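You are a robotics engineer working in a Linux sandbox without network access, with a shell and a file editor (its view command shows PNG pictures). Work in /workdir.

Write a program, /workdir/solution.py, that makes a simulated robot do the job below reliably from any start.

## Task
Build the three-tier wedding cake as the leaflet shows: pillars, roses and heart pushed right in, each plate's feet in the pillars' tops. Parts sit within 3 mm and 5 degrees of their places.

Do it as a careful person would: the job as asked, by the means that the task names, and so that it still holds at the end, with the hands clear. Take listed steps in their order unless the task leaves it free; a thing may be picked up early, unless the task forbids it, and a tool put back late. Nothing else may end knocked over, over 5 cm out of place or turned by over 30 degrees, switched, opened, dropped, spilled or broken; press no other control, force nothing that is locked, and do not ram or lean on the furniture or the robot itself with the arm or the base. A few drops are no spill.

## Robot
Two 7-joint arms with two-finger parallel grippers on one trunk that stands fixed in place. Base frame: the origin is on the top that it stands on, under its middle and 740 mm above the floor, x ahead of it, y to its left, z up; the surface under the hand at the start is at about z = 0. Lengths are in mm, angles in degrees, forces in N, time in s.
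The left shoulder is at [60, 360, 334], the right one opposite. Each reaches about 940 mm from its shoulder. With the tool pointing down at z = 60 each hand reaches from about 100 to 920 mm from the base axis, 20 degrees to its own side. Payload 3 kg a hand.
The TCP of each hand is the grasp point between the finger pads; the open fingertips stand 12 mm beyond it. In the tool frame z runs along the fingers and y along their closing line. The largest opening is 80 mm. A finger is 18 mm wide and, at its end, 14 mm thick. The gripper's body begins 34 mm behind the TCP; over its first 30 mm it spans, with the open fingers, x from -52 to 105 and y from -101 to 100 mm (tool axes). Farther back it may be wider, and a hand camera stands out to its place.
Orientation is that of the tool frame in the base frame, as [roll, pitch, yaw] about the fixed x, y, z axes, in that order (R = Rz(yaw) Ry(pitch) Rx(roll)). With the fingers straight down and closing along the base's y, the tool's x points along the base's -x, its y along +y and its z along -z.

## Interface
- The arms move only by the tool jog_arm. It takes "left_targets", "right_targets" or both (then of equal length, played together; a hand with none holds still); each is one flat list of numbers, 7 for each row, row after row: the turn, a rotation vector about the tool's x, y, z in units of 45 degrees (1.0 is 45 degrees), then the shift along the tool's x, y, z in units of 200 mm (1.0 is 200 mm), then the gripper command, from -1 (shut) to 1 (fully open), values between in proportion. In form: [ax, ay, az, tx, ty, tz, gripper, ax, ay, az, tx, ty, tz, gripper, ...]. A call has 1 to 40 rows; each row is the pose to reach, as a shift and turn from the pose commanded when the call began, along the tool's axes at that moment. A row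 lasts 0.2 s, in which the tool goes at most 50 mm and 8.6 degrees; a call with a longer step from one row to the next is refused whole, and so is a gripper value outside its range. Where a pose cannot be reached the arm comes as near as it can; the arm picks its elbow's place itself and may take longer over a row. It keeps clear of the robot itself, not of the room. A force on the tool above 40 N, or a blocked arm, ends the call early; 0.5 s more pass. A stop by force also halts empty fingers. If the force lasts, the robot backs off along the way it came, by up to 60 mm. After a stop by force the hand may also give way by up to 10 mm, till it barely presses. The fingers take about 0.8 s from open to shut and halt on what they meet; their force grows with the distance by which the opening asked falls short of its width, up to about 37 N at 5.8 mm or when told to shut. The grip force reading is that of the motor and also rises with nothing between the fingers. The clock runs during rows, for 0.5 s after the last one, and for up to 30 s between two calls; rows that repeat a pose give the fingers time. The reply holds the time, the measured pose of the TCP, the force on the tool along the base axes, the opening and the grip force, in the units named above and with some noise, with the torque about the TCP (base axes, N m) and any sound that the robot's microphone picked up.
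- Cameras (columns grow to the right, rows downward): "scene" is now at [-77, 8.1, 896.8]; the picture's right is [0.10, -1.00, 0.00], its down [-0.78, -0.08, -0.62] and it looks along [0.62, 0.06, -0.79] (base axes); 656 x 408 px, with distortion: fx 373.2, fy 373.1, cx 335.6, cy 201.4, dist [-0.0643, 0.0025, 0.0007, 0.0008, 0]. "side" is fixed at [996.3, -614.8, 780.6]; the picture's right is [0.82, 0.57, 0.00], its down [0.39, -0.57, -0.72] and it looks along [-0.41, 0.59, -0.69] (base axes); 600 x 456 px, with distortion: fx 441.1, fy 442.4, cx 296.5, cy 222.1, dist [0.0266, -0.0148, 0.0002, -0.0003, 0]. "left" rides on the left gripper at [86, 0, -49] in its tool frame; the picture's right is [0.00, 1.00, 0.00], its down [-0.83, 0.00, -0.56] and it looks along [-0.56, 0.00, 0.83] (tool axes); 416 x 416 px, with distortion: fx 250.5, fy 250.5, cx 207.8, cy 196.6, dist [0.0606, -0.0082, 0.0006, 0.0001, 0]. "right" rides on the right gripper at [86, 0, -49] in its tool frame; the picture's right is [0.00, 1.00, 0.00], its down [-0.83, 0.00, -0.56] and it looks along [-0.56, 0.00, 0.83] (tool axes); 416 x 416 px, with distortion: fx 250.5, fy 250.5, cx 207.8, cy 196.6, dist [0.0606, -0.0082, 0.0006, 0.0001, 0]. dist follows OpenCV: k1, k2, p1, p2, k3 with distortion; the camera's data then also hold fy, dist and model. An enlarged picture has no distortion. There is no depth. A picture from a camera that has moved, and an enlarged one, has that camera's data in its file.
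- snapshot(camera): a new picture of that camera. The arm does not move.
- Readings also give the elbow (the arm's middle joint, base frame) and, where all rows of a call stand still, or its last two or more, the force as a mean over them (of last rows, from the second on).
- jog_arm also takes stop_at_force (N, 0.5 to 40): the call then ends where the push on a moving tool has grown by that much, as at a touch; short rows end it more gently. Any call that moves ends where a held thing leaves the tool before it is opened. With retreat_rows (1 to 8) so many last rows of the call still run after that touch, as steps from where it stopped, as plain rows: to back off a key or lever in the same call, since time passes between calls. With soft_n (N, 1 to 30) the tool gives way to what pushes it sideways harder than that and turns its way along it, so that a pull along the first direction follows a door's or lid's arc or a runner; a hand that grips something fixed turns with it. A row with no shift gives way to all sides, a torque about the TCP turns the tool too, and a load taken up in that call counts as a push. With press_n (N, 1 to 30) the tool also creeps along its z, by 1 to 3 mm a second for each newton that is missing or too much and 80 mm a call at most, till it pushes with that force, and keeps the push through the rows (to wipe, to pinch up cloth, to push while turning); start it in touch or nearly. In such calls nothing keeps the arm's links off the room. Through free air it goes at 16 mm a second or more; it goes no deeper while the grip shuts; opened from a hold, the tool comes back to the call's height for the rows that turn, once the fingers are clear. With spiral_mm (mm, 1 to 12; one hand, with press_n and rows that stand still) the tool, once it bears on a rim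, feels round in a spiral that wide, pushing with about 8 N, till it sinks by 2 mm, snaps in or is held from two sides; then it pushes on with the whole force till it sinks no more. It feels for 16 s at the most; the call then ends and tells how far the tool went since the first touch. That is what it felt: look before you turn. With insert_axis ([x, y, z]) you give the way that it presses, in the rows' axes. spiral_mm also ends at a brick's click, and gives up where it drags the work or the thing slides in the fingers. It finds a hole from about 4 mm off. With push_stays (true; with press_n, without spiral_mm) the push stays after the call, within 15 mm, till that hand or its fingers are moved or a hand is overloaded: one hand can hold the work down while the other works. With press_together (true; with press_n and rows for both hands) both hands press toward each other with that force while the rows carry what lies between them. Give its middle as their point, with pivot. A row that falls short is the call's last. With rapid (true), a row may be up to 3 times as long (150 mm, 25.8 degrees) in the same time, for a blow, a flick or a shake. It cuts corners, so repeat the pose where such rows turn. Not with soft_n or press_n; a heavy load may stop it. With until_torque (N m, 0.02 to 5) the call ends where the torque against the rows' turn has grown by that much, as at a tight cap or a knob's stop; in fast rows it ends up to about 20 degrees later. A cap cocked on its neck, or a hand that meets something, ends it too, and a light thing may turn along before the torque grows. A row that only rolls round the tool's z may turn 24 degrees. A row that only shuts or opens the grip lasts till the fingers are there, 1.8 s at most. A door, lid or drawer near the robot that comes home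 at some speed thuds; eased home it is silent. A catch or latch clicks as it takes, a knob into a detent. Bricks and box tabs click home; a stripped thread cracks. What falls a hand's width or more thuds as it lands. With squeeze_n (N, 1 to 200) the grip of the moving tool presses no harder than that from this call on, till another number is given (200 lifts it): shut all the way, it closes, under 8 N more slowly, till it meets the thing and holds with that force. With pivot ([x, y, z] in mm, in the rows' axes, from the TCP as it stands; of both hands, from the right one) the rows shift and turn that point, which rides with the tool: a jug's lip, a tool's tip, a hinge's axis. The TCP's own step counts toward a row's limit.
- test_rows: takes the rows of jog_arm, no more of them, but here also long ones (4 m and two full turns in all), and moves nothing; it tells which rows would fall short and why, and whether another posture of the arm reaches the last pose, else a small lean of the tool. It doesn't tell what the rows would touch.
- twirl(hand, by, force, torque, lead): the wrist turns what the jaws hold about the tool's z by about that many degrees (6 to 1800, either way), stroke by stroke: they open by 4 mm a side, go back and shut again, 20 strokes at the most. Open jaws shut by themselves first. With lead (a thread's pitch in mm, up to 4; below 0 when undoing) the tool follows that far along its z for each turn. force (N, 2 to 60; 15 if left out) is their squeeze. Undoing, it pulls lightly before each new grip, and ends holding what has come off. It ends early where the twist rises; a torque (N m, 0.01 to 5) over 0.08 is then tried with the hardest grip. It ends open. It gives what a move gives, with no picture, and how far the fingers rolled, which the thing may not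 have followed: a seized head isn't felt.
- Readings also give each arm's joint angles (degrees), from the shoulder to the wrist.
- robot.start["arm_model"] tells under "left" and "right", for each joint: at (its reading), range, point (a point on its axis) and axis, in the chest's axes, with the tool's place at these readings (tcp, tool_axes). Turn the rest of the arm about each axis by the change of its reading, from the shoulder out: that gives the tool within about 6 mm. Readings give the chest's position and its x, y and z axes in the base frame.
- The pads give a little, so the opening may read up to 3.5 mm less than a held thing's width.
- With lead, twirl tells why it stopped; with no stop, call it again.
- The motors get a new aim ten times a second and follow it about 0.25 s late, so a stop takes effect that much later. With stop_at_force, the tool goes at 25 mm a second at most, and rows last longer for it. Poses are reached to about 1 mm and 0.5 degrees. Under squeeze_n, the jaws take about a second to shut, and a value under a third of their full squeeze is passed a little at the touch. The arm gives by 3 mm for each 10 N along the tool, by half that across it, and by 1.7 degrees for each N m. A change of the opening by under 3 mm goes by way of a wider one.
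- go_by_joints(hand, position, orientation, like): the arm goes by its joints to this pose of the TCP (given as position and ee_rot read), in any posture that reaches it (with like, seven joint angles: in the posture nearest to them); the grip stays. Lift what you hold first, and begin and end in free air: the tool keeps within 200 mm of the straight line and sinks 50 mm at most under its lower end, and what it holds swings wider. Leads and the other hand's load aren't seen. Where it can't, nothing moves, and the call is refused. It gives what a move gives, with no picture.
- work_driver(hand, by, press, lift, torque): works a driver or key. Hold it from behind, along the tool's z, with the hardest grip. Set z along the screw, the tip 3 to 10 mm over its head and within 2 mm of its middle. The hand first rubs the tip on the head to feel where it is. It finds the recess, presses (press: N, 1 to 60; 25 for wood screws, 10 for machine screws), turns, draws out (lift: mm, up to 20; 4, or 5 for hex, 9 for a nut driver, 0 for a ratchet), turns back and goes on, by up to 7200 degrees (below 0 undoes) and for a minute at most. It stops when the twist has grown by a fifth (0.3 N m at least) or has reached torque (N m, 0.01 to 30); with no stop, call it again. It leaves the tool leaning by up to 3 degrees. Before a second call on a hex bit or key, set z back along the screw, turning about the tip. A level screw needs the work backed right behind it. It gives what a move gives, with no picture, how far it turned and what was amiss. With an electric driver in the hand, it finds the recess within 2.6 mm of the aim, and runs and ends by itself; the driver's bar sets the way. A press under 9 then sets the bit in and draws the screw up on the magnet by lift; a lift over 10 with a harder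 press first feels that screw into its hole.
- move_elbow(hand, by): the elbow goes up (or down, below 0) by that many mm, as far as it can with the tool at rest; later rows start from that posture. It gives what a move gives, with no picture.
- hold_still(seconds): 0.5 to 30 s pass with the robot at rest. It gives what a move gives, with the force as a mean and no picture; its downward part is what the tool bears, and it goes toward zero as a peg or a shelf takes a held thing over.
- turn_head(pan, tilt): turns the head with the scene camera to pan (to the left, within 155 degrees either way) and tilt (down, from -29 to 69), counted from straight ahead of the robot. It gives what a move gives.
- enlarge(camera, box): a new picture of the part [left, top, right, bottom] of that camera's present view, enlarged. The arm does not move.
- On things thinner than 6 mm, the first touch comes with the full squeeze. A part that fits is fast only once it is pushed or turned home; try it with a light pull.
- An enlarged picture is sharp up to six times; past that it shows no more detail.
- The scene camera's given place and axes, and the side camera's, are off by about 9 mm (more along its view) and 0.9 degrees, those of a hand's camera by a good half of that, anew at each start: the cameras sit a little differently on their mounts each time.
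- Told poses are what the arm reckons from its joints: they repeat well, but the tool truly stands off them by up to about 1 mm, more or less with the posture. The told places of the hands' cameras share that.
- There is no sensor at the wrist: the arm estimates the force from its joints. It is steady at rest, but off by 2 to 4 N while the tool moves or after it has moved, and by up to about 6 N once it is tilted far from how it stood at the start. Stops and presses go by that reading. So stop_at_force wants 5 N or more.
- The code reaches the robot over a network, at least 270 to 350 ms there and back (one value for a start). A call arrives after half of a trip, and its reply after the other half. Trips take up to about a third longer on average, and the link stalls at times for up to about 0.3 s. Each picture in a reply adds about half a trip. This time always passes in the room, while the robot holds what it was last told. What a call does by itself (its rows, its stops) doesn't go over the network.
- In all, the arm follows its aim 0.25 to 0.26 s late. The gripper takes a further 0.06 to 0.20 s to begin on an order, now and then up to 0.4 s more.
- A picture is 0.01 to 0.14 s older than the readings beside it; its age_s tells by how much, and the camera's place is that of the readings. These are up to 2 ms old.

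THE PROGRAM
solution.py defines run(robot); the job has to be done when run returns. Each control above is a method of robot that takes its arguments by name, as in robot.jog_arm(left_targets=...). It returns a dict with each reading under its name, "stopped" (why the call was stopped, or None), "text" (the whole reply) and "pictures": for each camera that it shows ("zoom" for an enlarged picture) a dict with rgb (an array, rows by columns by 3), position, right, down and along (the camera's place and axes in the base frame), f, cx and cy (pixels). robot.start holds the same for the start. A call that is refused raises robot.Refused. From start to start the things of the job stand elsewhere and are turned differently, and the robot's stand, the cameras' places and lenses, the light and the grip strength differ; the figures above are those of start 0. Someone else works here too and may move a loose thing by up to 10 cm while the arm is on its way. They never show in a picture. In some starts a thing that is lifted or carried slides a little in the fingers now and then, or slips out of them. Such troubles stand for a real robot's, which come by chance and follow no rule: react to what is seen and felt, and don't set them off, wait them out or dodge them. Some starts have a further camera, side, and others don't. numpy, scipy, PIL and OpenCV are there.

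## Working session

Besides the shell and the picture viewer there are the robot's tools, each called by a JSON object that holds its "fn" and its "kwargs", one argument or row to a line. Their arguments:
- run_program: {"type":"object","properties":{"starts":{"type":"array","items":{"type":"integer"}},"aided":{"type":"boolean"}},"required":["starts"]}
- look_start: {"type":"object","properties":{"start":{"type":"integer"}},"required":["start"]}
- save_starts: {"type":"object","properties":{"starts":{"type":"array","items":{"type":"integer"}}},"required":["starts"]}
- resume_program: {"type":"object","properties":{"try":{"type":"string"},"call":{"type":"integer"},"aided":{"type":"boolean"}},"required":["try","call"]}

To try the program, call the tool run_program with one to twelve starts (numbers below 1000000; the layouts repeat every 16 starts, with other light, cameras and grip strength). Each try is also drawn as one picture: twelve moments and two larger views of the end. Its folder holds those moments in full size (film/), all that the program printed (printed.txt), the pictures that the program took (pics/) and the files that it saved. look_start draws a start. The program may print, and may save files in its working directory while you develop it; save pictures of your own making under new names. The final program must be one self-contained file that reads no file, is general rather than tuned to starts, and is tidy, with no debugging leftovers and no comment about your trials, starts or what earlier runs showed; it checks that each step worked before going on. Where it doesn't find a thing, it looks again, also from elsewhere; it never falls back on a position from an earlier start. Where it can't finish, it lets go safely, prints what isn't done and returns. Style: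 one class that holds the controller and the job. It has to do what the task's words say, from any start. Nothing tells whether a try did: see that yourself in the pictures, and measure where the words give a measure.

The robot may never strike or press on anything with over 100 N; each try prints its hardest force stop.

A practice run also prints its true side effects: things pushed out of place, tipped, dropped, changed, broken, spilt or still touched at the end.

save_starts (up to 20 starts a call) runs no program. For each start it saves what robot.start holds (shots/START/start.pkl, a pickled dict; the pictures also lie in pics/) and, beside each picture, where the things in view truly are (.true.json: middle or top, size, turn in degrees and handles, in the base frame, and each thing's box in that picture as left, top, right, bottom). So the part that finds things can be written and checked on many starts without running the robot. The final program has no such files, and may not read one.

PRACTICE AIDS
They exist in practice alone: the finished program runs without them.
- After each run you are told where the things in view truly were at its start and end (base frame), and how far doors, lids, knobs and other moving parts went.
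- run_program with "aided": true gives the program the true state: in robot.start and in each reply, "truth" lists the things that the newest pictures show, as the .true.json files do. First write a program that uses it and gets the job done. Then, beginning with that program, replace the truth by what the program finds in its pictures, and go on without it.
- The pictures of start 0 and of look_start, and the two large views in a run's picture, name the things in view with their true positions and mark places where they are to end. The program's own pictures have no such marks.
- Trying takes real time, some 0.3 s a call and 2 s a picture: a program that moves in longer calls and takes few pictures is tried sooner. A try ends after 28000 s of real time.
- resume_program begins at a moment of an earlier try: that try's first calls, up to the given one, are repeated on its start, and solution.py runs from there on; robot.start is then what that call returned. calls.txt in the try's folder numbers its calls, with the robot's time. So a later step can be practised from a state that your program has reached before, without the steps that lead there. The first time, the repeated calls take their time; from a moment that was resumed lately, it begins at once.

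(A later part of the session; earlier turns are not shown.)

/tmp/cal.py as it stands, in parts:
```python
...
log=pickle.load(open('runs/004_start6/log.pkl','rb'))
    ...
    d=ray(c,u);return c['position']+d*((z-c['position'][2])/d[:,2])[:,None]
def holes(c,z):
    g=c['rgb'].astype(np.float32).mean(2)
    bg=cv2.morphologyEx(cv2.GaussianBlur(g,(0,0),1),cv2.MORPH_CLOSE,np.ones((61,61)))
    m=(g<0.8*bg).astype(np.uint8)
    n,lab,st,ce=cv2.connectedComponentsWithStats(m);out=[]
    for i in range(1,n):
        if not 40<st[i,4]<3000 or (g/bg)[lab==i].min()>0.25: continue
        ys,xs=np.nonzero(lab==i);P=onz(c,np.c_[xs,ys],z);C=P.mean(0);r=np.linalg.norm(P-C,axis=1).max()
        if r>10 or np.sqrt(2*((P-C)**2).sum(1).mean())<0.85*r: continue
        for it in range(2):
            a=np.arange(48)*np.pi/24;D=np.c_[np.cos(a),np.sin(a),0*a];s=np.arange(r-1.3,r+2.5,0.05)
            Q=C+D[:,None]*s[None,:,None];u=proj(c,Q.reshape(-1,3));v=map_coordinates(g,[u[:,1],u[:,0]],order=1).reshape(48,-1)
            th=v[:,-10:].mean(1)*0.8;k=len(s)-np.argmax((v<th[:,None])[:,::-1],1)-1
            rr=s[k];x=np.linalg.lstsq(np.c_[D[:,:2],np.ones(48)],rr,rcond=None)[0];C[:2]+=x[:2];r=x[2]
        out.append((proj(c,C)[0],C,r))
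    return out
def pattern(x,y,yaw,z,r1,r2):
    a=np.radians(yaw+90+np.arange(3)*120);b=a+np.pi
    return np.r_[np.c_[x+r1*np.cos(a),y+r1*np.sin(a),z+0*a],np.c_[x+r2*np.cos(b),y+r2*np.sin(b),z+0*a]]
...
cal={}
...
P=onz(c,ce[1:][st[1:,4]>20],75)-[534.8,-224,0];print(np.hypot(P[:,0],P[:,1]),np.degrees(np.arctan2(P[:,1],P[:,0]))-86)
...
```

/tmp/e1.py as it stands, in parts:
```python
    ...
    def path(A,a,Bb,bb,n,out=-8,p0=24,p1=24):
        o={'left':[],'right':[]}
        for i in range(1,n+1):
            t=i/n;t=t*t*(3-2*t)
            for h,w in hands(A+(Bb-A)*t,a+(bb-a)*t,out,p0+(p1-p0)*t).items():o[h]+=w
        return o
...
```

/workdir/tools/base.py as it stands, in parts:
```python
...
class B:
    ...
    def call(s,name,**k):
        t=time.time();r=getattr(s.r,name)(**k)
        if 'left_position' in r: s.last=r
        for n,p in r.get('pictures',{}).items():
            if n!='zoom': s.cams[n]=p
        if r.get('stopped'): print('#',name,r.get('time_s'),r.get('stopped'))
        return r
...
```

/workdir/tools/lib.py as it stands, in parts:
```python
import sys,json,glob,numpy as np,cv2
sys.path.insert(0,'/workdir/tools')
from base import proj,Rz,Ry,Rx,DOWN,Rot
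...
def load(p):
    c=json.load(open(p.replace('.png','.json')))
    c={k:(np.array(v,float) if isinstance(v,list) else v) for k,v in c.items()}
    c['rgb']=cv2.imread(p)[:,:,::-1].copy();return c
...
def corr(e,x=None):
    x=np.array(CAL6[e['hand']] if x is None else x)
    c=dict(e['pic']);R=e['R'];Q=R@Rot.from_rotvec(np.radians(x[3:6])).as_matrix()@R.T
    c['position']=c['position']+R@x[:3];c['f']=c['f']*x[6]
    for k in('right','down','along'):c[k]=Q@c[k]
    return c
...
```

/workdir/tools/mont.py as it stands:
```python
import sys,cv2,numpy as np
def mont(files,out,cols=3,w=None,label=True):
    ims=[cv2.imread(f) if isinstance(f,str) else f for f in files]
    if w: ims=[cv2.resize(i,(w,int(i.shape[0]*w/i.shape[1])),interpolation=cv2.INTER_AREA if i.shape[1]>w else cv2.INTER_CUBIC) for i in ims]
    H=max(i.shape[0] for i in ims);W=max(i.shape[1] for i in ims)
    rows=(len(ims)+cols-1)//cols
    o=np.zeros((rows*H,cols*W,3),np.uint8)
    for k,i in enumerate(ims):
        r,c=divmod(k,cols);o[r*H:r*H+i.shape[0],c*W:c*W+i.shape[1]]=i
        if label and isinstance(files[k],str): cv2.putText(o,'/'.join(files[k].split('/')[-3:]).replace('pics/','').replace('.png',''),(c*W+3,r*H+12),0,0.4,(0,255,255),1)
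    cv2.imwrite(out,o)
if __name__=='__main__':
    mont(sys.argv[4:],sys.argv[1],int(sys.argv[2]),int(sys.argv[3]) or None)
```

{"fn": "run_program", "kwargs": {
  "starts": [6],
  "aided": true
}}

```text
start 6: the program crashed; ended at 16 s after 6 calls; force stops 0; side effects: none; picture: runs/009_start6/film.png
truly, at the start (base frame, mm): middle cake tier middle [533.0, 310.0, 62.0], turned 106.0 degrees; top cake tier middle [534.0, -223.0, 57.0], turned 86.0 degrees; heart topper middle [749.0, 473.0, 60.0], turned 94.0 degrees; tall white pillar middle [694.0, -311.0, 56.0], turned 105.0 degrees; short gold pillar middle [752.0, -296.0, 53.0], turned 105.0 degrees; sugar rose middle [763.0, 281.0, 47.0], turned 94.0 degrees; tall white pillar middle [678.0, -250.0, 56.0], turned 105.0 degrees; short gold pillar middle [736.0, -235.0, 53.0], turned 105.0 degrees; sugar rose middle [758.0, 345.0, 47.0], turned 94.0 degrees; tall white pillar middle [662.0, -189.0, 56.0], turned 105.0 degrees; short gold pillar middle [720.0, -174.0, 53.0], turned 105.0 degrees; sugar rose middle [753.0, 409.0, 47.0], turned 94.0 degrees; bottom cake tier middle [615.0, 50.0, 44.0], turned 90.0 degrees; wide wooden riser middle [533.0, 310.0, 18.0], turned 106.0 degrees; narrow wooden riser middle [534.0, -223.0, 18.0], turned 86.0 degrees; wedding cake leaflet middle [295.0, -197.0, 133.0], turned 99.0 degrees
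truly, at the end (base frame, mm): middle cake tier middle [533.0, 310.0, 62.0], turned 106.0 degrees; top cake tier middle [534.0, -223.0, 57.0], turned 86.0 degrees; heart topper middle [749.0, 473.0, 60.0], turned 94.0 degrees; tall white pillar middle [694.0, -311.0, 56.0], turned 105.0 degrees; short gold pillar middle [752.0, -296.0, 53.0], turned 105.0 degrees; sugar rose middle [763.0, 281.0, 47.0], turned 94.0 degrees; tall white pillar middle [678.0, -250.0, 56.0], turned 105.0 degrees; short gold pillar middle [736.0, -235.0, 53.0], turned 105.0 degrees; sugar rose middle [758.0, 345.0, 47.0], turned 94.0 degrees; tall white pillar middle [662.0, -189.0, 56.0], turned 105.0 degrees; short gold pillar middle [720.0, -174.0, 53.0], turned 105.0 degrees; sugar rose middle [753.0, 409.0, 47.0], turned 94.0 degrees; wide wooden riser middle [533.0, 310.0, 18.0], turned 106.0 degrees; flower block middle [756.0, 377.0, 22.0], turned 94.0 degrees; bottom cake tier middle [615.0, 50.0, 44.0], turned 90.0 degrees
Traceback (most recent call last):
  File "solution.py", line 96, in run
    b.move(hands(M+[0,0,100],45,12),step=25);b.move(hands(M,45,10),step=20);sq('free')
                                                                            ~~^^^^^^^^
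  File "solution.py", line 91, in sq
    z=b.zoom('side',mid+[0,0,20],300);t=[t for t in z['truth'] if 'middle' in t['name']]
                                                    ~^^^^^^^^^
KeyError: 'truth'
```

```bash
cd /workdir; sed -i "s/        if 'left_position' in r: s.last=r/        if 'left_position' in r: s.last=r\n        if 'truth' in r: s.tr=r['truth']/" tools/base.py; sed -i "s/for t in z\['truth'\]/for t in b.tr/" /tmp/e1.py; cat tools/base.py /tmp/e1.py > solution.py
```

```text
(no output)
```

{"fn": "run_program", "kwargs": {
  "starts": [6],
  "aided": true
}}

```text
start 6: the program ran to its end; ended at 96 s after 50 calls; force stops 0; side effects: none; picture: runs/010_start6/film.png
truly, at the start (base frame, mm): middle cake tier middle [533.0, 310.0, 62.0], turned 106.0 degrees; top cake tier middle [534.0, -223.0, 57.0], turned 86.0 degrees; heart topper middle [749.0, 473.0, 60.0], turned 94.0 degrees; tall white pillar middle [694.0, -311.0, 56.0], turned 105.0 degrees; short gold pillar middle [752.0, -296.0, 53.0], turned 105.0 degrees; sugar rose middle [763.0, 281.0, 47.0], turned 94.0 degrees; tall white pillar middle [678.0, -250.0, 56.0], turned 105.0 degrees; short gold pillar middle [736.0, -235.0, 53.0], turned 105.0 degrees; sugar rose middle [758.0, 345.0, 47.0], turned 94.0 degrees; tall white pillar middle [662.0, -189.0, 56.0], turned 105.0 degrees; short gold pillar middle [720.0, -174.0, 53.0], turned 105.0 degrees; sugar rose middle [753.0, 409.0, 47.0], turned 94.0 degrees; bottom cake tier middle [615.0, 50.0, 44.0], turned 90.0 degrees; wide wooden riser middle [533.0, 310.0, 18.0], turned 106.0 degrees; narrow wooden riser middle [534.0, -223.0, 18.0], turned 86.0 degrees; wedding cake leaflet middle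 [295.0, -197.0, 133.0], turned 99.0 degrees
truly, at the end (base frame, mm): middle cake tier middle [534.0, 309.0, 62.0], turned 106.0 degrees; top cake tier middle [534.0, -223.0, 57.0], turned 86.0 degrees; heart topper middle [749.0, 473.0, 60.0], turned 94.0 degrees; tall white pillar middle [694.0, -311.0, 56.0], turned 105.0 degrees; short gold pillar middle [752.0, -296.0, 53.0], turned 105.0 degrees; sugar rose middle [763.0, 281.0, 47.0], turned 94.0 degrees; tall white pillar middle [678.0, -250.0, 56.0], turned 105.0 degrees; short gold pillar middle [736.0, -235.0, 53.0], turned 105.0 degrees; sugar rose middle [758.0, 345.0, 47.0], turned 94.0 degrees; tall white pillar middle [662.0, -189.0, 56.0], turned 105.0 degrees; short gold pillar middle [720.0, -174.0, 53.0], turned 105.0 degrees; sugar rose middle [753.0, 409.0, 47.0], turned 94.0 degrees; flower block middle [756.0, 377.0, 22.0], turned 94.0 degrees; wide wooden riser middle [534.0, 310.0, 18.0], turned 106.0 degrees; bottom cake tier middle [615.0, 50.0, 44.0], turned 90.0 degrees; narrow wooden riser middle [534.0, -223.0, 18.0], turned 86.0 degrees
free [  1.8   1.    0.9  -0.4 186.2] [533.6 308.9  39.6] [(array([-1.,  1., -2.]), 106.0, 0)]
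out-4 [  6.1  -3.4  -1.    0.4 160.2] [533.8 309.   39.3] [(array([-1., -0., -1.]), 107.0, 0)]
out-8 [  6.6  -5.2  -0.2   0.7 152. ] [534.2 309.2  39.8] [(array([-0., -0., -2.]), 106.0, 0)]
lift [  5.2  -2.2  -1.2  -0.6 151.7] [533.8 308.8  54.4] [(array([-1.,  0., -1.]), 106.0, 0)]
wait [  5.   -2.3  -1.2  -0.4 151.7] [533.8 308.8  54.4] [(array([-1.,  0., -1.]), 106.0, 0)]
back [  3.8  -4.   -2.3  -1.4 151.3] [534.2 308.6  54.3] [(array([-0.,  0., -2.]), 106.0, 0)]
turnback [  4.5  -2.9  -0.8  -2.3 151. ] [534.  308.8  54.6] [(array([ 0.,  0., -3.]), 106.0, 0)]
up [  2.9  -4.   -2.8  -1.1 150.6] [534.  308.7 194.6] [(array([ 0.,  0., -2.]), 106.0, 0)]
over [  6.3  -2.1  -0.9  -0.6 151.8] [615.8  48.8 194.2] [(array([ 0.,  0., -2.]), 90.0, 0)]
home [  3.3  -3.1  -0.9  -1.3 151.5] [534.2 308.8 194.4] [(array([-0.,  0., -3.]), 106.0, 1)]
low [  4.7  -3.2   0.8   0.3 151.7] [533.9 309.   54.4] [(array([ 0., -0., -3.]), 106.0, 1)]
down [  5.8  -7.1   1.6   1.7 154.9] [534.1 309.5  37. ] [(array([-0.,  0.,  1.]), 106.0, 0)]
open [ -0.8   1.3  -0.4   0.6 186.5] [534.  308.8  36.2] [(array([-0.,  0.,  2.]), 106.0, 0)]
```

```bash
cd /workdir; f=(runs/010_start6/pics/*zoom.png); echo ${#f[@]}; python3 tools/mont.py /tmp/m.png 4 400 ${f[0]} ${f[2]} ${f[8]} ${f[9]} ${f[10]} ${f[11]} ${f[13]} ${f[14]} ${f[15]} ${f[16]}
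python3 - <<'E'
import sys;sys.path.insert(0,'/workdir/tools')
from lib import *
src=open('/tmp/cal.py').read();exec(src[src.index('def holes'):src.index('def pattern')]);from scipy.ndimage import map_coordinates
e=pickle.load(open('runs/010_start6/log.pkl','rb'))[-1];c=corr(e);P=np.array([h[1] for h in holes(c,95)]);d=P-P.mean(0);print(P.mean(0),np.linalg.norm(d,axis=1),np.degrees(np.arctan2(d[:,1],d[:,0])))
E
```

```text
17
[534.72941696 307.87065358  95.        ] [31.84886137 32.00715096 31.86991586] [ -44.26841483   75.85253155 -163.96134318]
```

View /tmp/m.png

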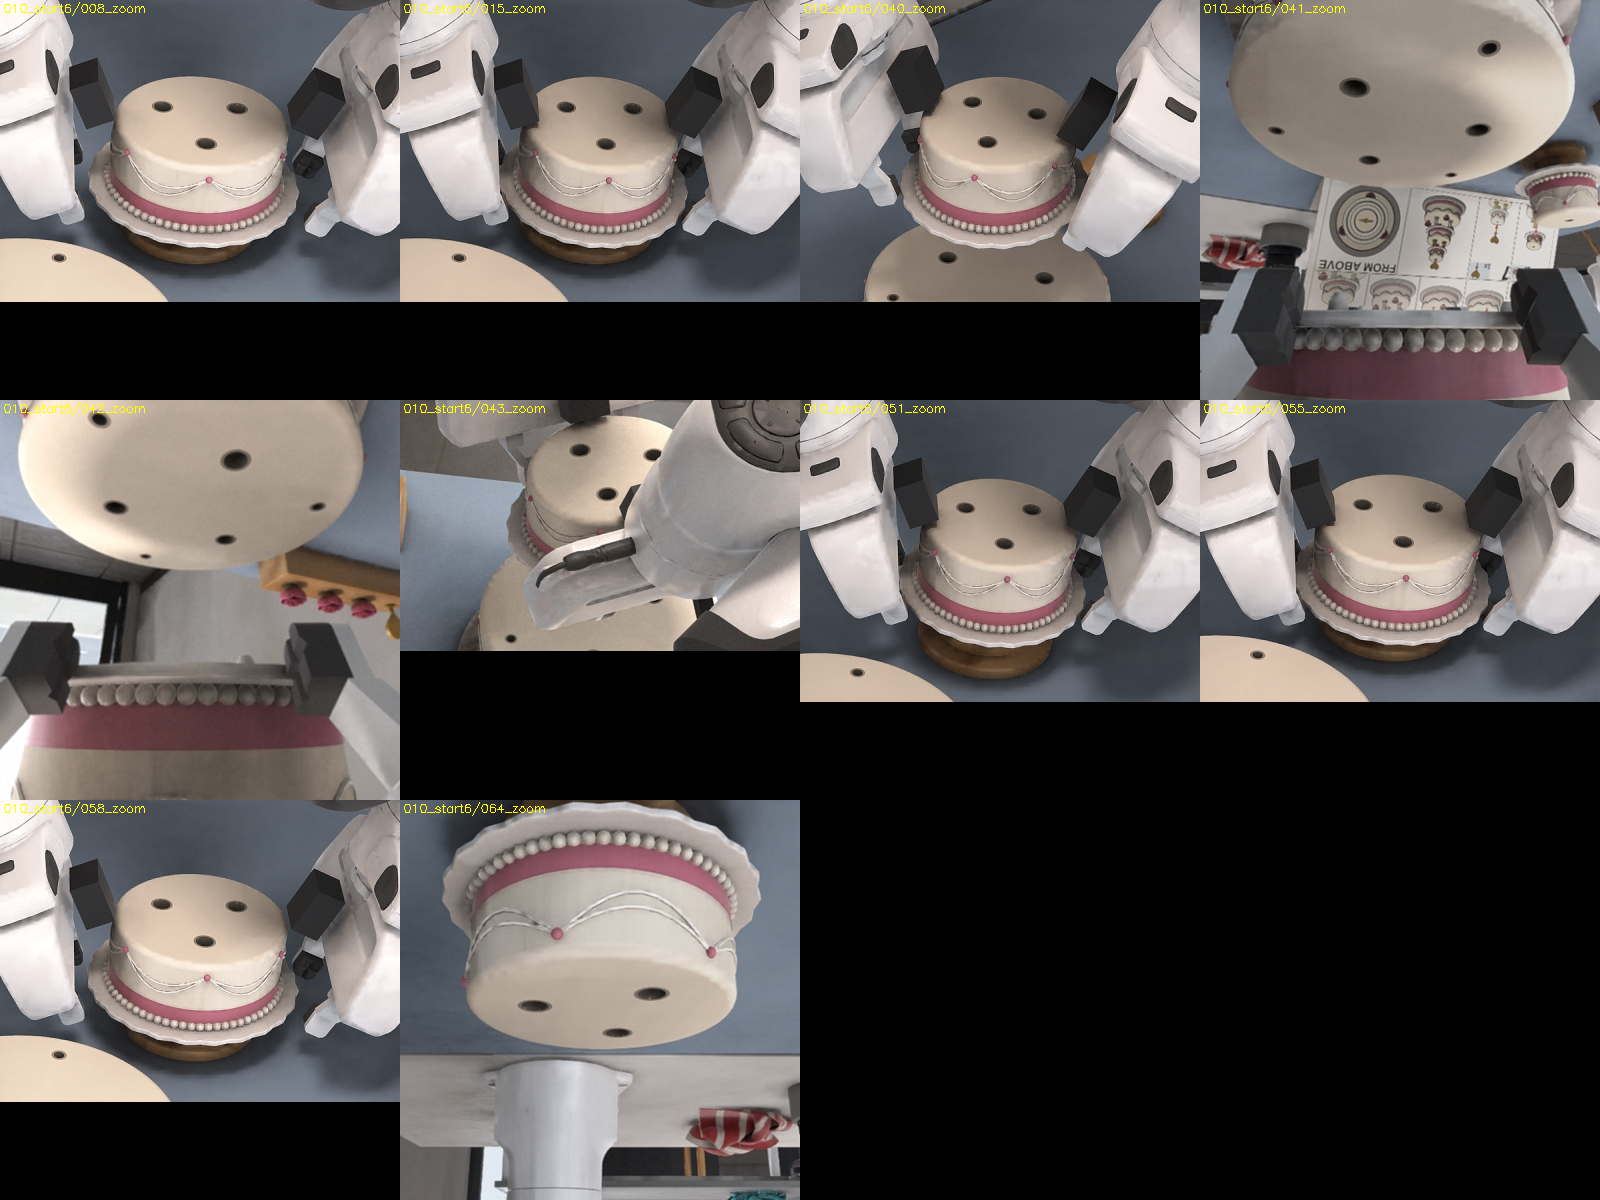

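```bash
cd /workdir
mkdir -p src; cat > src/a_head.py <<'E'
"""Builds the three-tier wedding cake: roses, tall pillars, middle tier, short pillars, top tier, heart.

Lengths are in mm and angles in degrees. Poses are 4x4 matrices in a world frame whose z = 0 is the table top.
A peg part's frame has its origin at the peg's tip and z along the part; a tier's frame lies in the middle of its
top, with x toward one of its pillars or feet.
"""
from itertools import combinations, product
from types import SimpleNamespace

import cv2
import numpy as np
from scipy.optimize import least_squares
from scipy.spatial.transform import Rotation


def frame(at=(0, 0, 0), yaw=0, pitch=0, roll=0):
    pose = np.eye(4)
    pose[:3, :3] = Rotation.from_euler("xyz", [roll, pitch, yaw], degrees=True).as_matrix()
    pose[:3, 3] = at
    return pose


def twist(motion):
    """Poses from rows of [shift, rotation vector in degrees]."""
    motion = np.asarray(motion, float)
    poses = np.zeros(motion.shape[:-1] + (4, 4))
    poses[..., :3, :3] = Rotation.from_rotvec(np.radians(motion[..., 3:6])).as_matrix()
    poses[..., :3, 3] = motion[..., :3]
    poses[..., 3, 3] = 1
    return poses


def moved(pose, by):
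    pose = pose.copy()
    pose[:3, 3] += by
    return pose


def carry(pose, points):
    """Points given in a frame (or in each of a stack of frames), expressed in the frame's parent."""
    return np.asarray(points, float) @ np.swapaxes(pose[..., :3, :3], -1, -2) + pose[..., None, :3, 3]


def turn_between(a, b):
    """The rotation vector, in degrees about the axes of a, that turns a into b."""
    return np.degrees(Rotation.from_matrix(a[:3, :3].T @ b[:3, :3]).as_rotvec())


def apart(a, b):
    return norm(a[:3, 3] - b[:3, 3]), norm(turn_between(a, b))


def line(a, b, step=45, turn=8):
    """Evenly spaced poses after a, up to and with b."""
    shift, angle = apart(a, b)
    parts = np.arange(1, max(1, int(np.ceil(max(shift / step, angle / turn)))) + 1)[:, None]
    motion = np.r_[(inv(a) @ b)[:3, 3], turn_between(a, b)]
    return list(a @ twist(motion * parts / len(parts)))


def heading(vector):
    return np.degrees(np.arctan2(vector[1], vector[0]))


def wrap(angle, period=360):
    return (angle + period / 2) % period - period / 2


def ring(radius, count, z=0, start=0):
    angles = np.radians(start + np.arange(count) * 360 / count)
    return np.c_[radius * np.cos(angles), radius * np.sin(angles), np.full(count, z)]


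def lattice(*axes):
    return np.stack(np.meshgrid(*axes, indexing="ij"), -1).reshape(-1, len(axes)).astype(float)


def shell(low, high, spacing, margin):
    """Points over the faces of a box, each with the margin that it has to keep from obstacles."""
    points = lattice(*[np.linspace(a, b, int(np.ceil((b - a) / spacing)) + 1) for a, b in zip(low, high)])
    points = points[((points == low) | (points == high)).any(1)]
    return np.c_[points, np.full(len(points), margin)]


def box(pose, half):
    return SimpleNamespace(into=inv(pose), half=np.array(half, float), round=False, pad=0)


def drum(pose, radius, low, high, pad=0):
    return SimpleNamespace(into=inv(pose @ frame((0, 0, (low + high) / 2))), round=True, pad=pad,
                           half=np.array([radius, (high - low) / 2]))


def distance(solid, points):
    """The signed distance of points from a box or drum."""
    local = np.abs(carry(solid.into, points))
    if solid.round:
        local = np.c_[np.hypot(local[:, 0], local[:, 1]), local[:, 2]]
    out = local - solid.half
    return np.sqrt((np.maximum(out, 0) ** 2).sum(1)) + np.minimum(out.max(1), 0) - solid.pad


norm, inv = np.linalg.norm, np.linalg.inv
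HANDS = ("left", "right")
OTHER = {"left": "right", "right": "left"}
SIDE = {"left": 1, "right": -1}
UP = np.array([0.0, 0.0, 1.0])
DOWN = np.diag([-1.0, 1.0, -1.0, 1.0])

# The gripper in its tool frame: palm, housing, side box, camera, flange and its handle, and one finger.
PALM = np.concatenate([shell(*part) for part in [
    ((-21, -100, -50), (21, 100, -34), 13, 3), ((-30, -103, -110), (30, 103, -55), 19, 4),
    ((-53, -19, -84), (-29, 19, -44), 13, 3), ((72, -16, -84), (108, 16, -48), 12, 4),
    ((-42, -42, -185), (42, 42, -110), 21, 6), ((-30, -98, -160), (30, 98, -110), 25, 6)]])
FINGER = np.concatenate([shell((-9, 0, -6), (9, 13.5, 12.3), 6.5, 1), shell((-10, 10, -34), (10, 25, -20), 8, 1.5)])
# Spheres round the forearm: distance back from the wrist, offset to the inner side, radius.
FOREARM = np.array([(0, -10, 50), (0, 40, 48), (0, 88, 48), (50, 100, 42), (100, 100, 42), (150, 75, 45),
                    (200, 35, 55), (250, 0, 62), (310, 0, 62), (380, 0, 65)], float)
E
cat > src/c_motion.py <<'E'


class Setback(Exception):
    """A step did not go as planned."""


class CakeBuilder:
    def __init__(self, robot):
        self.robot = robot
        self.reading = robot.start
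        self.random = np.random.default_rng(0)
        self.things = []
        self.arms = {hand: self.describe_arm(hand) for hand in HANDS}

    # ---------------------------------------------------------------- the arms

    def describe_arm(self, hand):
        start = self.robot.start
        model, camera = start["arm_model"][hand], start["pictures"][hand]
        chest, tool, lens = np.eye(4), np.eye(4), np.eye(4)
        chest[:3] = np.c_[np.transpose(start["chest axes"]), start["chest position"]]
        tool[:3] = np.c_[np.transpose(model["tool_axes"]), model["tcp"]]
        lens[:3] = np.c_[camera["right"], camera["down"], camera["along"], camera["position"]]
        points = carry(chest, model["point"])
        axes = np.array(model["axis"]) @ chest[:3, :3].T
        axes /= norm(axes, axis=1, keepdims=True)
        screws = np.zeros((7, 4, 4))
        screws[:, :3, :3] = np.cross(np.eye(3), axes[:, None])
        screws[:, :3, 3] = np.cross(points, axes)
        told = frame(start[hand + "_position"], *start[hand + "_ee_rot"][::-1])
        return SimpleNamespace(
            points=points, axes=axes, screws=screws, squares=screws @ screws, tool=chest @ tool,
            zero=np.array(model["at"]), limits=np.array(model["range"]).T + [[5], [-5]],
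            camera=camera, mount=inv(told) @ lens, focus=1.0, tint=np.ones(3), bias=np.zeros(3),
            aim=told, gap=80.0, load=None)

    def call(self, control, **arguments):
        reply = getattr(self.robot, control)(**arguments)
        if "left_position" in reply:
            self.reading = reply
        return reply

    def tool(self, hand):
        at = self.reading[hand + "_position"] + self.arms[hand].bias
        return frame(at, *self.reading[hand + "_ee_rot"][::-1])

    def joints(self, hand):
        return np.array(self.reading[hand + "_joint angles"], float)

    def jog(self, paths, step=45, turn=8, rest=1, **options):
        """Moves one or both tools through their lists of poses. Returns whether the moves went all the way."""
        rows = {}
        for hand, path in paths.items():
            poses = [self.arms[hand].aim] + list(path)
            rows[hand] = [pose for a, b in zip(poses, poses[1:]) for pose in line(a, b, step, turn)]
        count = max(map(len, rows.values())) + rest
        for first in range(0, count, 40):
            for hand, poses in rows.items():
                arm, targets = self.arms[hand], []
                part = [poses[min(i, len(poses) - 1)] for i in range(first, min(first + 40, count))]
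                for pose in part:
                    targets += [*turn_between(arm.aim, pose) / 45, *(inv(arm.aim) @ pose)[:3, 3] / 200, arm.gap / 40 - 1]
                options[hand + "_targets"] = [float(value) for value in targets]
                arm.aim = part[-1]
            stopped = self.call("jog_arm", **options)["stopped"]
            short = any(np.greater(apart(self.tool(hand), self.arms[hand].aim), (6, 3)).any() for hand in rows)
            if stopped or short:
                for hand in rows:
                    self.arms[hand].aim = self.tool(hand)
                return False
        return True

    def move(self, hand, *path, **options):
        if not self.jog({hand: path}, **options):
            raise Setback(f"the {hand} hand did not get where it should")

    def settle(self, hand, goal):
        """Takes out what is left between the measured pose of the tool and the goal."""
        self.move(hand, goal @ inv(self.tool(hand)) @ self.arms[hand].aim, step=12, rest=2)

    def grip(self, hand, gap, force=200):
        """Opens or shuts the fingers and returns the opening that they reach."""
        self.arms[hand].gap = gap
        self.jog({hand: [self.arms[hand].aim]}, rest=0 if gap else 3, squeeze_n=force)
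        return self.reading[hand + "_finger_gap"]

    # ---------------------------------------------------------------- kinematics

    def forward(self, hand, joints):
        """The tool's pose and each joint's place and axis at these joint angles."""
        arm = self.arms[hand]
        angles = np.radians(joints - arm.zero)[:, None, None]
        links = np.eye(4) + np.sin(angles) * arm.screws + (1 - np.cos(angles)) * arm.squares
        links[0, :3, 3] += arm.bias
        for i in range(1, 7):
            links[i] = links[i - 1] @ links[i]
        points = carry(links, arm.points[:, None])[:, 0]
        return links[6] @ arm.tool, points, (links[:, :3, :3] @ arm.axes[:, :, None])[:, :, 0]

    def inverse(self, hand, goal, joints, swivel=None):
        """Joint angles for a pose, found from the given ones; with swivel the elbow is drawn to that side."""
        low, high = self.arms[hand].limits
        for attempt in range(45):
            pose, points, axes = self.forward(hand, joints)
            spin = cv2.Rodrigues(goal[:3, :3] @ pose[:3, :3].T)[0][:, 0]
            error = np.r_[(goal[:3, 3] - pose[:3, 3]) / 300, spin]
            jacobian = np.r_[np.cross(axes, pose[:3, 3] - points).T / 300, axes.T]
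            solver = jacobian.T @ inv(jacobian @ jacobian.T + 1e-3 * np.eye(6))
            change = np.degrees(solver @ error)
            if swivel is not None and attempt < 25:
                pull = (np.array([0, 0, swivel, 0, 0, 0, 0]) - joints) * [0.1, 0, 0.5, 0, 0.2, 0, 0]
                pull += np.maximum(low + 20 - joints, 0) - np.maximum(joints - high + 20, 0)
                change += pull - solver @ jacobian @ pull
            if norm(error) < 3e-3 and np.abs(change).max() < 0.7:
                return joints
            joints = np.clip(joints + change / max(1, np.abs(change).max() / 20), low, high)
        return None

    def postures(self, hand, goal):
        """The postures that reach a pose, the more natural ones first."""
        shoulder = self.arms[hand].points[1]
        if norm(goal[:3, 3] - 210 * goal[:3, 2] - shoulder) > 815:
            return
        bearing = -heading(goal[:3, 3] - shoulder)
        roll = wrap(bearing + heading(goal[:3, 1]) - 45) - 45
        for swivel in (0, 50, -50):
            for wrist in (roll, -45 + (-150 if roll > -45 else 150)):
                seed = np.clip([bearing, 15, 0, 110, 0, 70, wrist], *self.arms[hand].limits)
                joints = self.inverse(hand, goal, seed, swivel)
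                if joints is not None:
                    yield joints
                    break
            else:
                return

    def follow(self, hand, poses, joints):
        """The postures in which the arm would pass along a path, or None if it cannot."""
        way = [joints]
        for a, b in zip(poses, poses[1:]):
            for pose in line(a, b, 45, 15):
                way.append(self.inverse(hand, pose, way[-1]))
                if way[-1] is None:
                    return None
        return way

    # ---------------------------------------------------------------- clearance and planning

    def limbs(self, hand, joints):
        """Spheres (x, y, z, radius) that cover the forearm and the wrist."""
        pose, points, axes = self.forward(hand, joints)
        back = axes[4] * np.sign(axes[4] @ (points[3] - points[4]))
        forearm = points[4] + FOREARM[:, :2] @ np.array([back, -SIDE[hand] * axes[5]])
        wrist = carry(pose, [(0, 0, -165), (0, 0, -205), (0, 0, -245)])
        return np.r_[np.c_[forearm, FOREARM[:, 2]], np.c_[wrist, np.full(3, 50)]]

    def arm_solids(self, hand, joints=None, pad=20):
        joints = self.joints(hand) if joints is None else joints
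        pose = self.forward(hand, joints)[0]
        solids = [drum(frame(ball[:3]), 0, 0, 0, ball[3]) for ball in self.limbs(hand, joints)]
        solids += [box(pose @ frame((0, 0, -97)), (30, 103, 63)), box(pose @ frame((28, 0, -64)), (80, 19, 20)),
                   box(pose @ frame((0, 0, -11)), (10, self.arms[hand].gap / 2 + 20, 23))]
        for solid in solids:
            solid.pad += pad
        return solids

    def obstacles(self, *spared):
        solids = [box(frame((500, 0, -100)), (2000, 2000, 100))]
        for thing in self.things:
            if not any(thing is other for other in spared):
                solids += self.solids(thing)
        return solids

    @staticmethod
    def hand_points(gap, load=None):
        finger = FINGER + [0, gap / 2, 0, 0]
        points = [PALM, finger, finger * [1, -1, 1, 1]]
        if load is not None:
            points.append(np.c_[carry(load.grasp, load.kind.bulk[:, :3]), load.kind.bulk[:, 3]])
        return np.concatenate(points)

    @staticmethod
    def clearance(balls, solids, pose=np.eye(4), enough=40):
        """The least distance between the solids and spheres that are given in the frame of pose."""
        points, radii = carry(pose, balls[:, :3]), balls[:, 3]
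        middle = (points.min(0) + points.max(0))[None] / 2
        extent = (norm(points - middle, axis=1) + radii).max()
        for solid in solids:
            if distance(solid, middle)[0] - extent < enough:
                enough = min(enough, (distance(solid, points) - radii).min())
        return enough

    def plan(self, hand, options, solids, gap=None, load=None, spare=10):
        """Yields the options that the arm can carry out, best first, each with the posture for its first pose.

        An option has a path of poses and a cost; room of less than spare mm round the hand adds to the cost.
        """
        points = self.hand_points(self.arms[hand].gap if gap is None else gap, load)
        waiting = sorted(options, key=lambda option: option.cost)
        for option in waiting:
            option.room = None
        while waiting:
            option = waiting.pop(0)
            if option.room is None:
                option.room = spare
                for pose in option.path[::-1]:
                    if option.room >= 0:
                        option.room = self.clearance(points, solids, pose, option.room)
                if option.room >= 0:
                    option.cost += 100 * (1 - option.room / spare) ** 2
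                    waiting = sorted([option] + waiting, key=lambda option: option.cost)
                continue
            for option.joints in self.postures(hand, option.path[0]):
                option.way = self.follow(hand, option.path, option.joints)
                if option.way and all(self.clearance(self.limbs(hand, q), solids) > 8 for q in option.way):
                    yield option
                    break

    def effort(self, hand, pose):
        """A cost for getting the tool from where it is to a pose, which is higher for an awkward wrist."""
        rolls = [wrap(heading(p[:3, 1]) - heading(p[:3, 3] - self.arms[hand].points[1]) - 45)
                 for p in (self.arms[hand].aim, pose)]
        return 0.1 * abs(rolls[1] - rolls[0]) + max(abs(rolls[1]) - 120, 0) + 0.03 * apart(self.arms[hand].aim, pose)[0]

    def route(self, hand, goal, joints, solids):
        """A way up, across and down to a pose: the poses across, and the posture after them."""
        arm = self.arms[hand]
        points = self.hand_points(arm.gap, arm.load)

        def room(q):
            return min(self.clearance(points, solids, self.forward(hand, q)[0], 20),
                       self.clearance(self.limbs(hand, q), solids, enough=20))

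        ends = (arm.aim, self.joints(hand)), (goal, joints)
        least = [min(room(q) - 3, 0) for _, q in ends]
        for detour, height in product((False, True), (0, 170, 240, 320, 400, 480)):
            tops, corners = [], []
            for (pose, q), allowed in zip(ends, least):
                for rise in np.linspace(1, 0, 4) * max(height - pose[2, 3], 0):
                    way = self.follow(hand, [pose, moved(pose, rise * UP)], q)
                    if way and all(room(q) >= allowed for q in way[1:]):
                        break
                tops.append(moved(pose, rise * UP))
                corners.append(way[-1] if way else q)
            if detour:
                corners.insert(1, next(self.postures(hand, self.parking(hand, height))))
            across = [q for a, b in zip(corners, corners[1:])
                      for q in np.linspace(a, b, int(np.abs(b - a).max() / 4) + 3)[1:]]
            need = np.minimum(15, np.minimum(np.arange(len(across)) * 3 + room(corners[0]),
                                             np.arange(len(across))[::-1] * 3 + room(corners[-1])) - 2)
            if all(room(q) >= wanted for q, wanted in zip(across, need)):
                poses = [tops[0]]
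                path = [self.forward(hand, q)[0] for q in across[:-1]] + [tops[1]]
                for pose, later in zip(path, path[1:]):
                    if np.greater(apart(poses[-1], later), (45, 8)).any():
                        poses.append(pose)
                return poses + [tops[1]], corners[-1]
        return None

    def travel(self, hand, goal, joints):
        """Takes the tool round all known things to a pose; the other arm makes way if it has to."""
        arm, other = self.arms[hand], OTHER[hand]
        route = self.route(hand, goal, joints, self.obstacles() + self.arm_solids(other))
        if route is None and not self.is_parked(other) and norm(goal - self.parking(hand)) > 1:
            self.park(other)
            route = self.route(hand, goal, joints, self.obstacles() + self.arm_solids(other))
        if route is None:
            raise Setback(f"there is no free way for the {hand} hand")
        poses, posture = route
        arrived = self.jog({hand: poses[norm(poses[0] - arm.aim) < 0.01:]})
        if not arrived and self.reading["stopped"]:
            raise Setback(f"the {hand} hand met something on its way")
        if not arrived or np.abs(self.joints(hand) - posture).max() > 14:
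            angles = Rotation.from_matrix(poses[-1][:3, :3]).as_euler("xyz", degrees=True)
            reply = self.call("go_by_joints", hand=hand, position=(poses[-1][:3, 3] - arm.bias).tolist(),
                              orientation=angles.tolist(), like=posture.tolist())
            arm.aim = self.tool(hand) if reply["stopped"] else poses[-1]
        if norm(goal - arm.aim) > 0.01:
            self.move(hand, goal)

    @staticmethod
    def parking(hand, height=420):
        return frame((480, 400 * SIDE[hand], max(height, 420))) @ DOWN

    def is_parked(self, hand):
        return apart(self.arms[hand].aim, self.parking(hand))[0] < 5

    def park(self, hand):
        if not self.is_parked(hand):
            self.travel(hand, self.parking(hand), next(self.postures(hand, self.parking(hand))))

    def go(self, hand, option):
        """Goes to the start of a planned path, after parking the other arm if that stands in the path."""
        solids = self.arm_solids(OTHER[hand], pad=30)
        points = self.hand_points(self.arms[hand].gap)
        if any(min(self.clearance(points, solids, self.forward(hand, q)[0]),
                   self.clearance(self.limbs(hand, q), solids)) < 0 for q in option.way):
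            self.park(OTHER[hand])
        self.travel(hand, option.path[0], option.joints)
E
python3 - <<'E'
import pickle,numpy as np
st=pickle.load(open('/workdir/shots/0/start.pkl','rb'))
np.set_printoptions(precision=2,suppress=True)
print(st.keys()); print({k:(v if k!='rgb' else v.shape) for k,v in st['pictures']['left'].items()})
for k,v in st['arm_model']['left'].items(): print(k,np.array(v).tolist())
import json;print(json.load(open('/workdir/runs/010_start6/pics/041_zoom.json')))
E
```

```text
dict_keys(['stopped', 'text', 'time_s', 'left_position', 'left_ee_rot', 'left_wrist_force', 'left_moment', 'left_finger_gap', 'left_finger_force', 'left_joint angles', 'left_elbow', 'right_position', 'right_ee_rot', 'right_wrist_force', 'right_moment', 'right_finger_gap', 'right_finger_force', 'right_joint angles', 'right_elbow', 'chest position', 'chest axes', 'head pan, tilt', 'pictures', 'arm_model'])
{'position': array([424. , 132.2, 425.9]), 'right': array([0., 1., 0.]), 'down': array([ 0.83, -0.  ,  0.56]), 'along': array([ 0.56, -0.  , -0.83]), 'f': 250.5, 'cx': 207.8, 'cy': 196.6, 'fy': 250.5, 'dist': array([ 0.06, -0.01,  0.  ,  0.  ,  0.  ]), 'model': 'radial', 'age_s': 0.117, 'rgb': (416, 416, 3)}
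at [21.72, -9.31, 4.8, 122.4, 0.87, 66.91, 26.1]
range [[-164.0, 164.0], [-99.0, 99.0], [-164.0, 164.0], [6.0, 174.0], [-164.0, 164.0], [-33.0, 179.0], [-209.0, 119.0]]
point [[60.0, 360.0, 0.0], [60.0, 360.0, 0.0], [12.5, 378.9, 311.9], [85.3, 342.5, 325.2], [431.0, 171.7, 250.3], [431.0, 171.7, 250.3], [509.9, 132.9, 143.2]]
axis [[0.0, 0.0, -1.0], [0.37, 0.929, 0.0], [0.1503, -0.0599, -0.9868], [0.4454, 0.8952, 0.0135], [-0.8258, 0.4049, 0.3926], [0.4401, 0.898, -0.0004], [0.0005, 0.0002, 1.0]]
slides [False, False, False, False, False, False, False]
tcp [509.9, 132.9, 43.2]
tool_axes [[-1.0, 0.0002, 0.0005], [0.0002, 1.0, -0.0002], [-0.0005, -0.0002, -1.0]]
{'position': [767.9, 132.9, 202.9], 'right': [0.4887, -0.8725, 0.0005], 'down': [-0.4606, -0.2576, 0.8494], 'along': [-0.7409, -0.4153, -0.5278], 'f': 331.0, 'cx': 210.1, 'cy': 135.1, 'age_s': 0.047}
```

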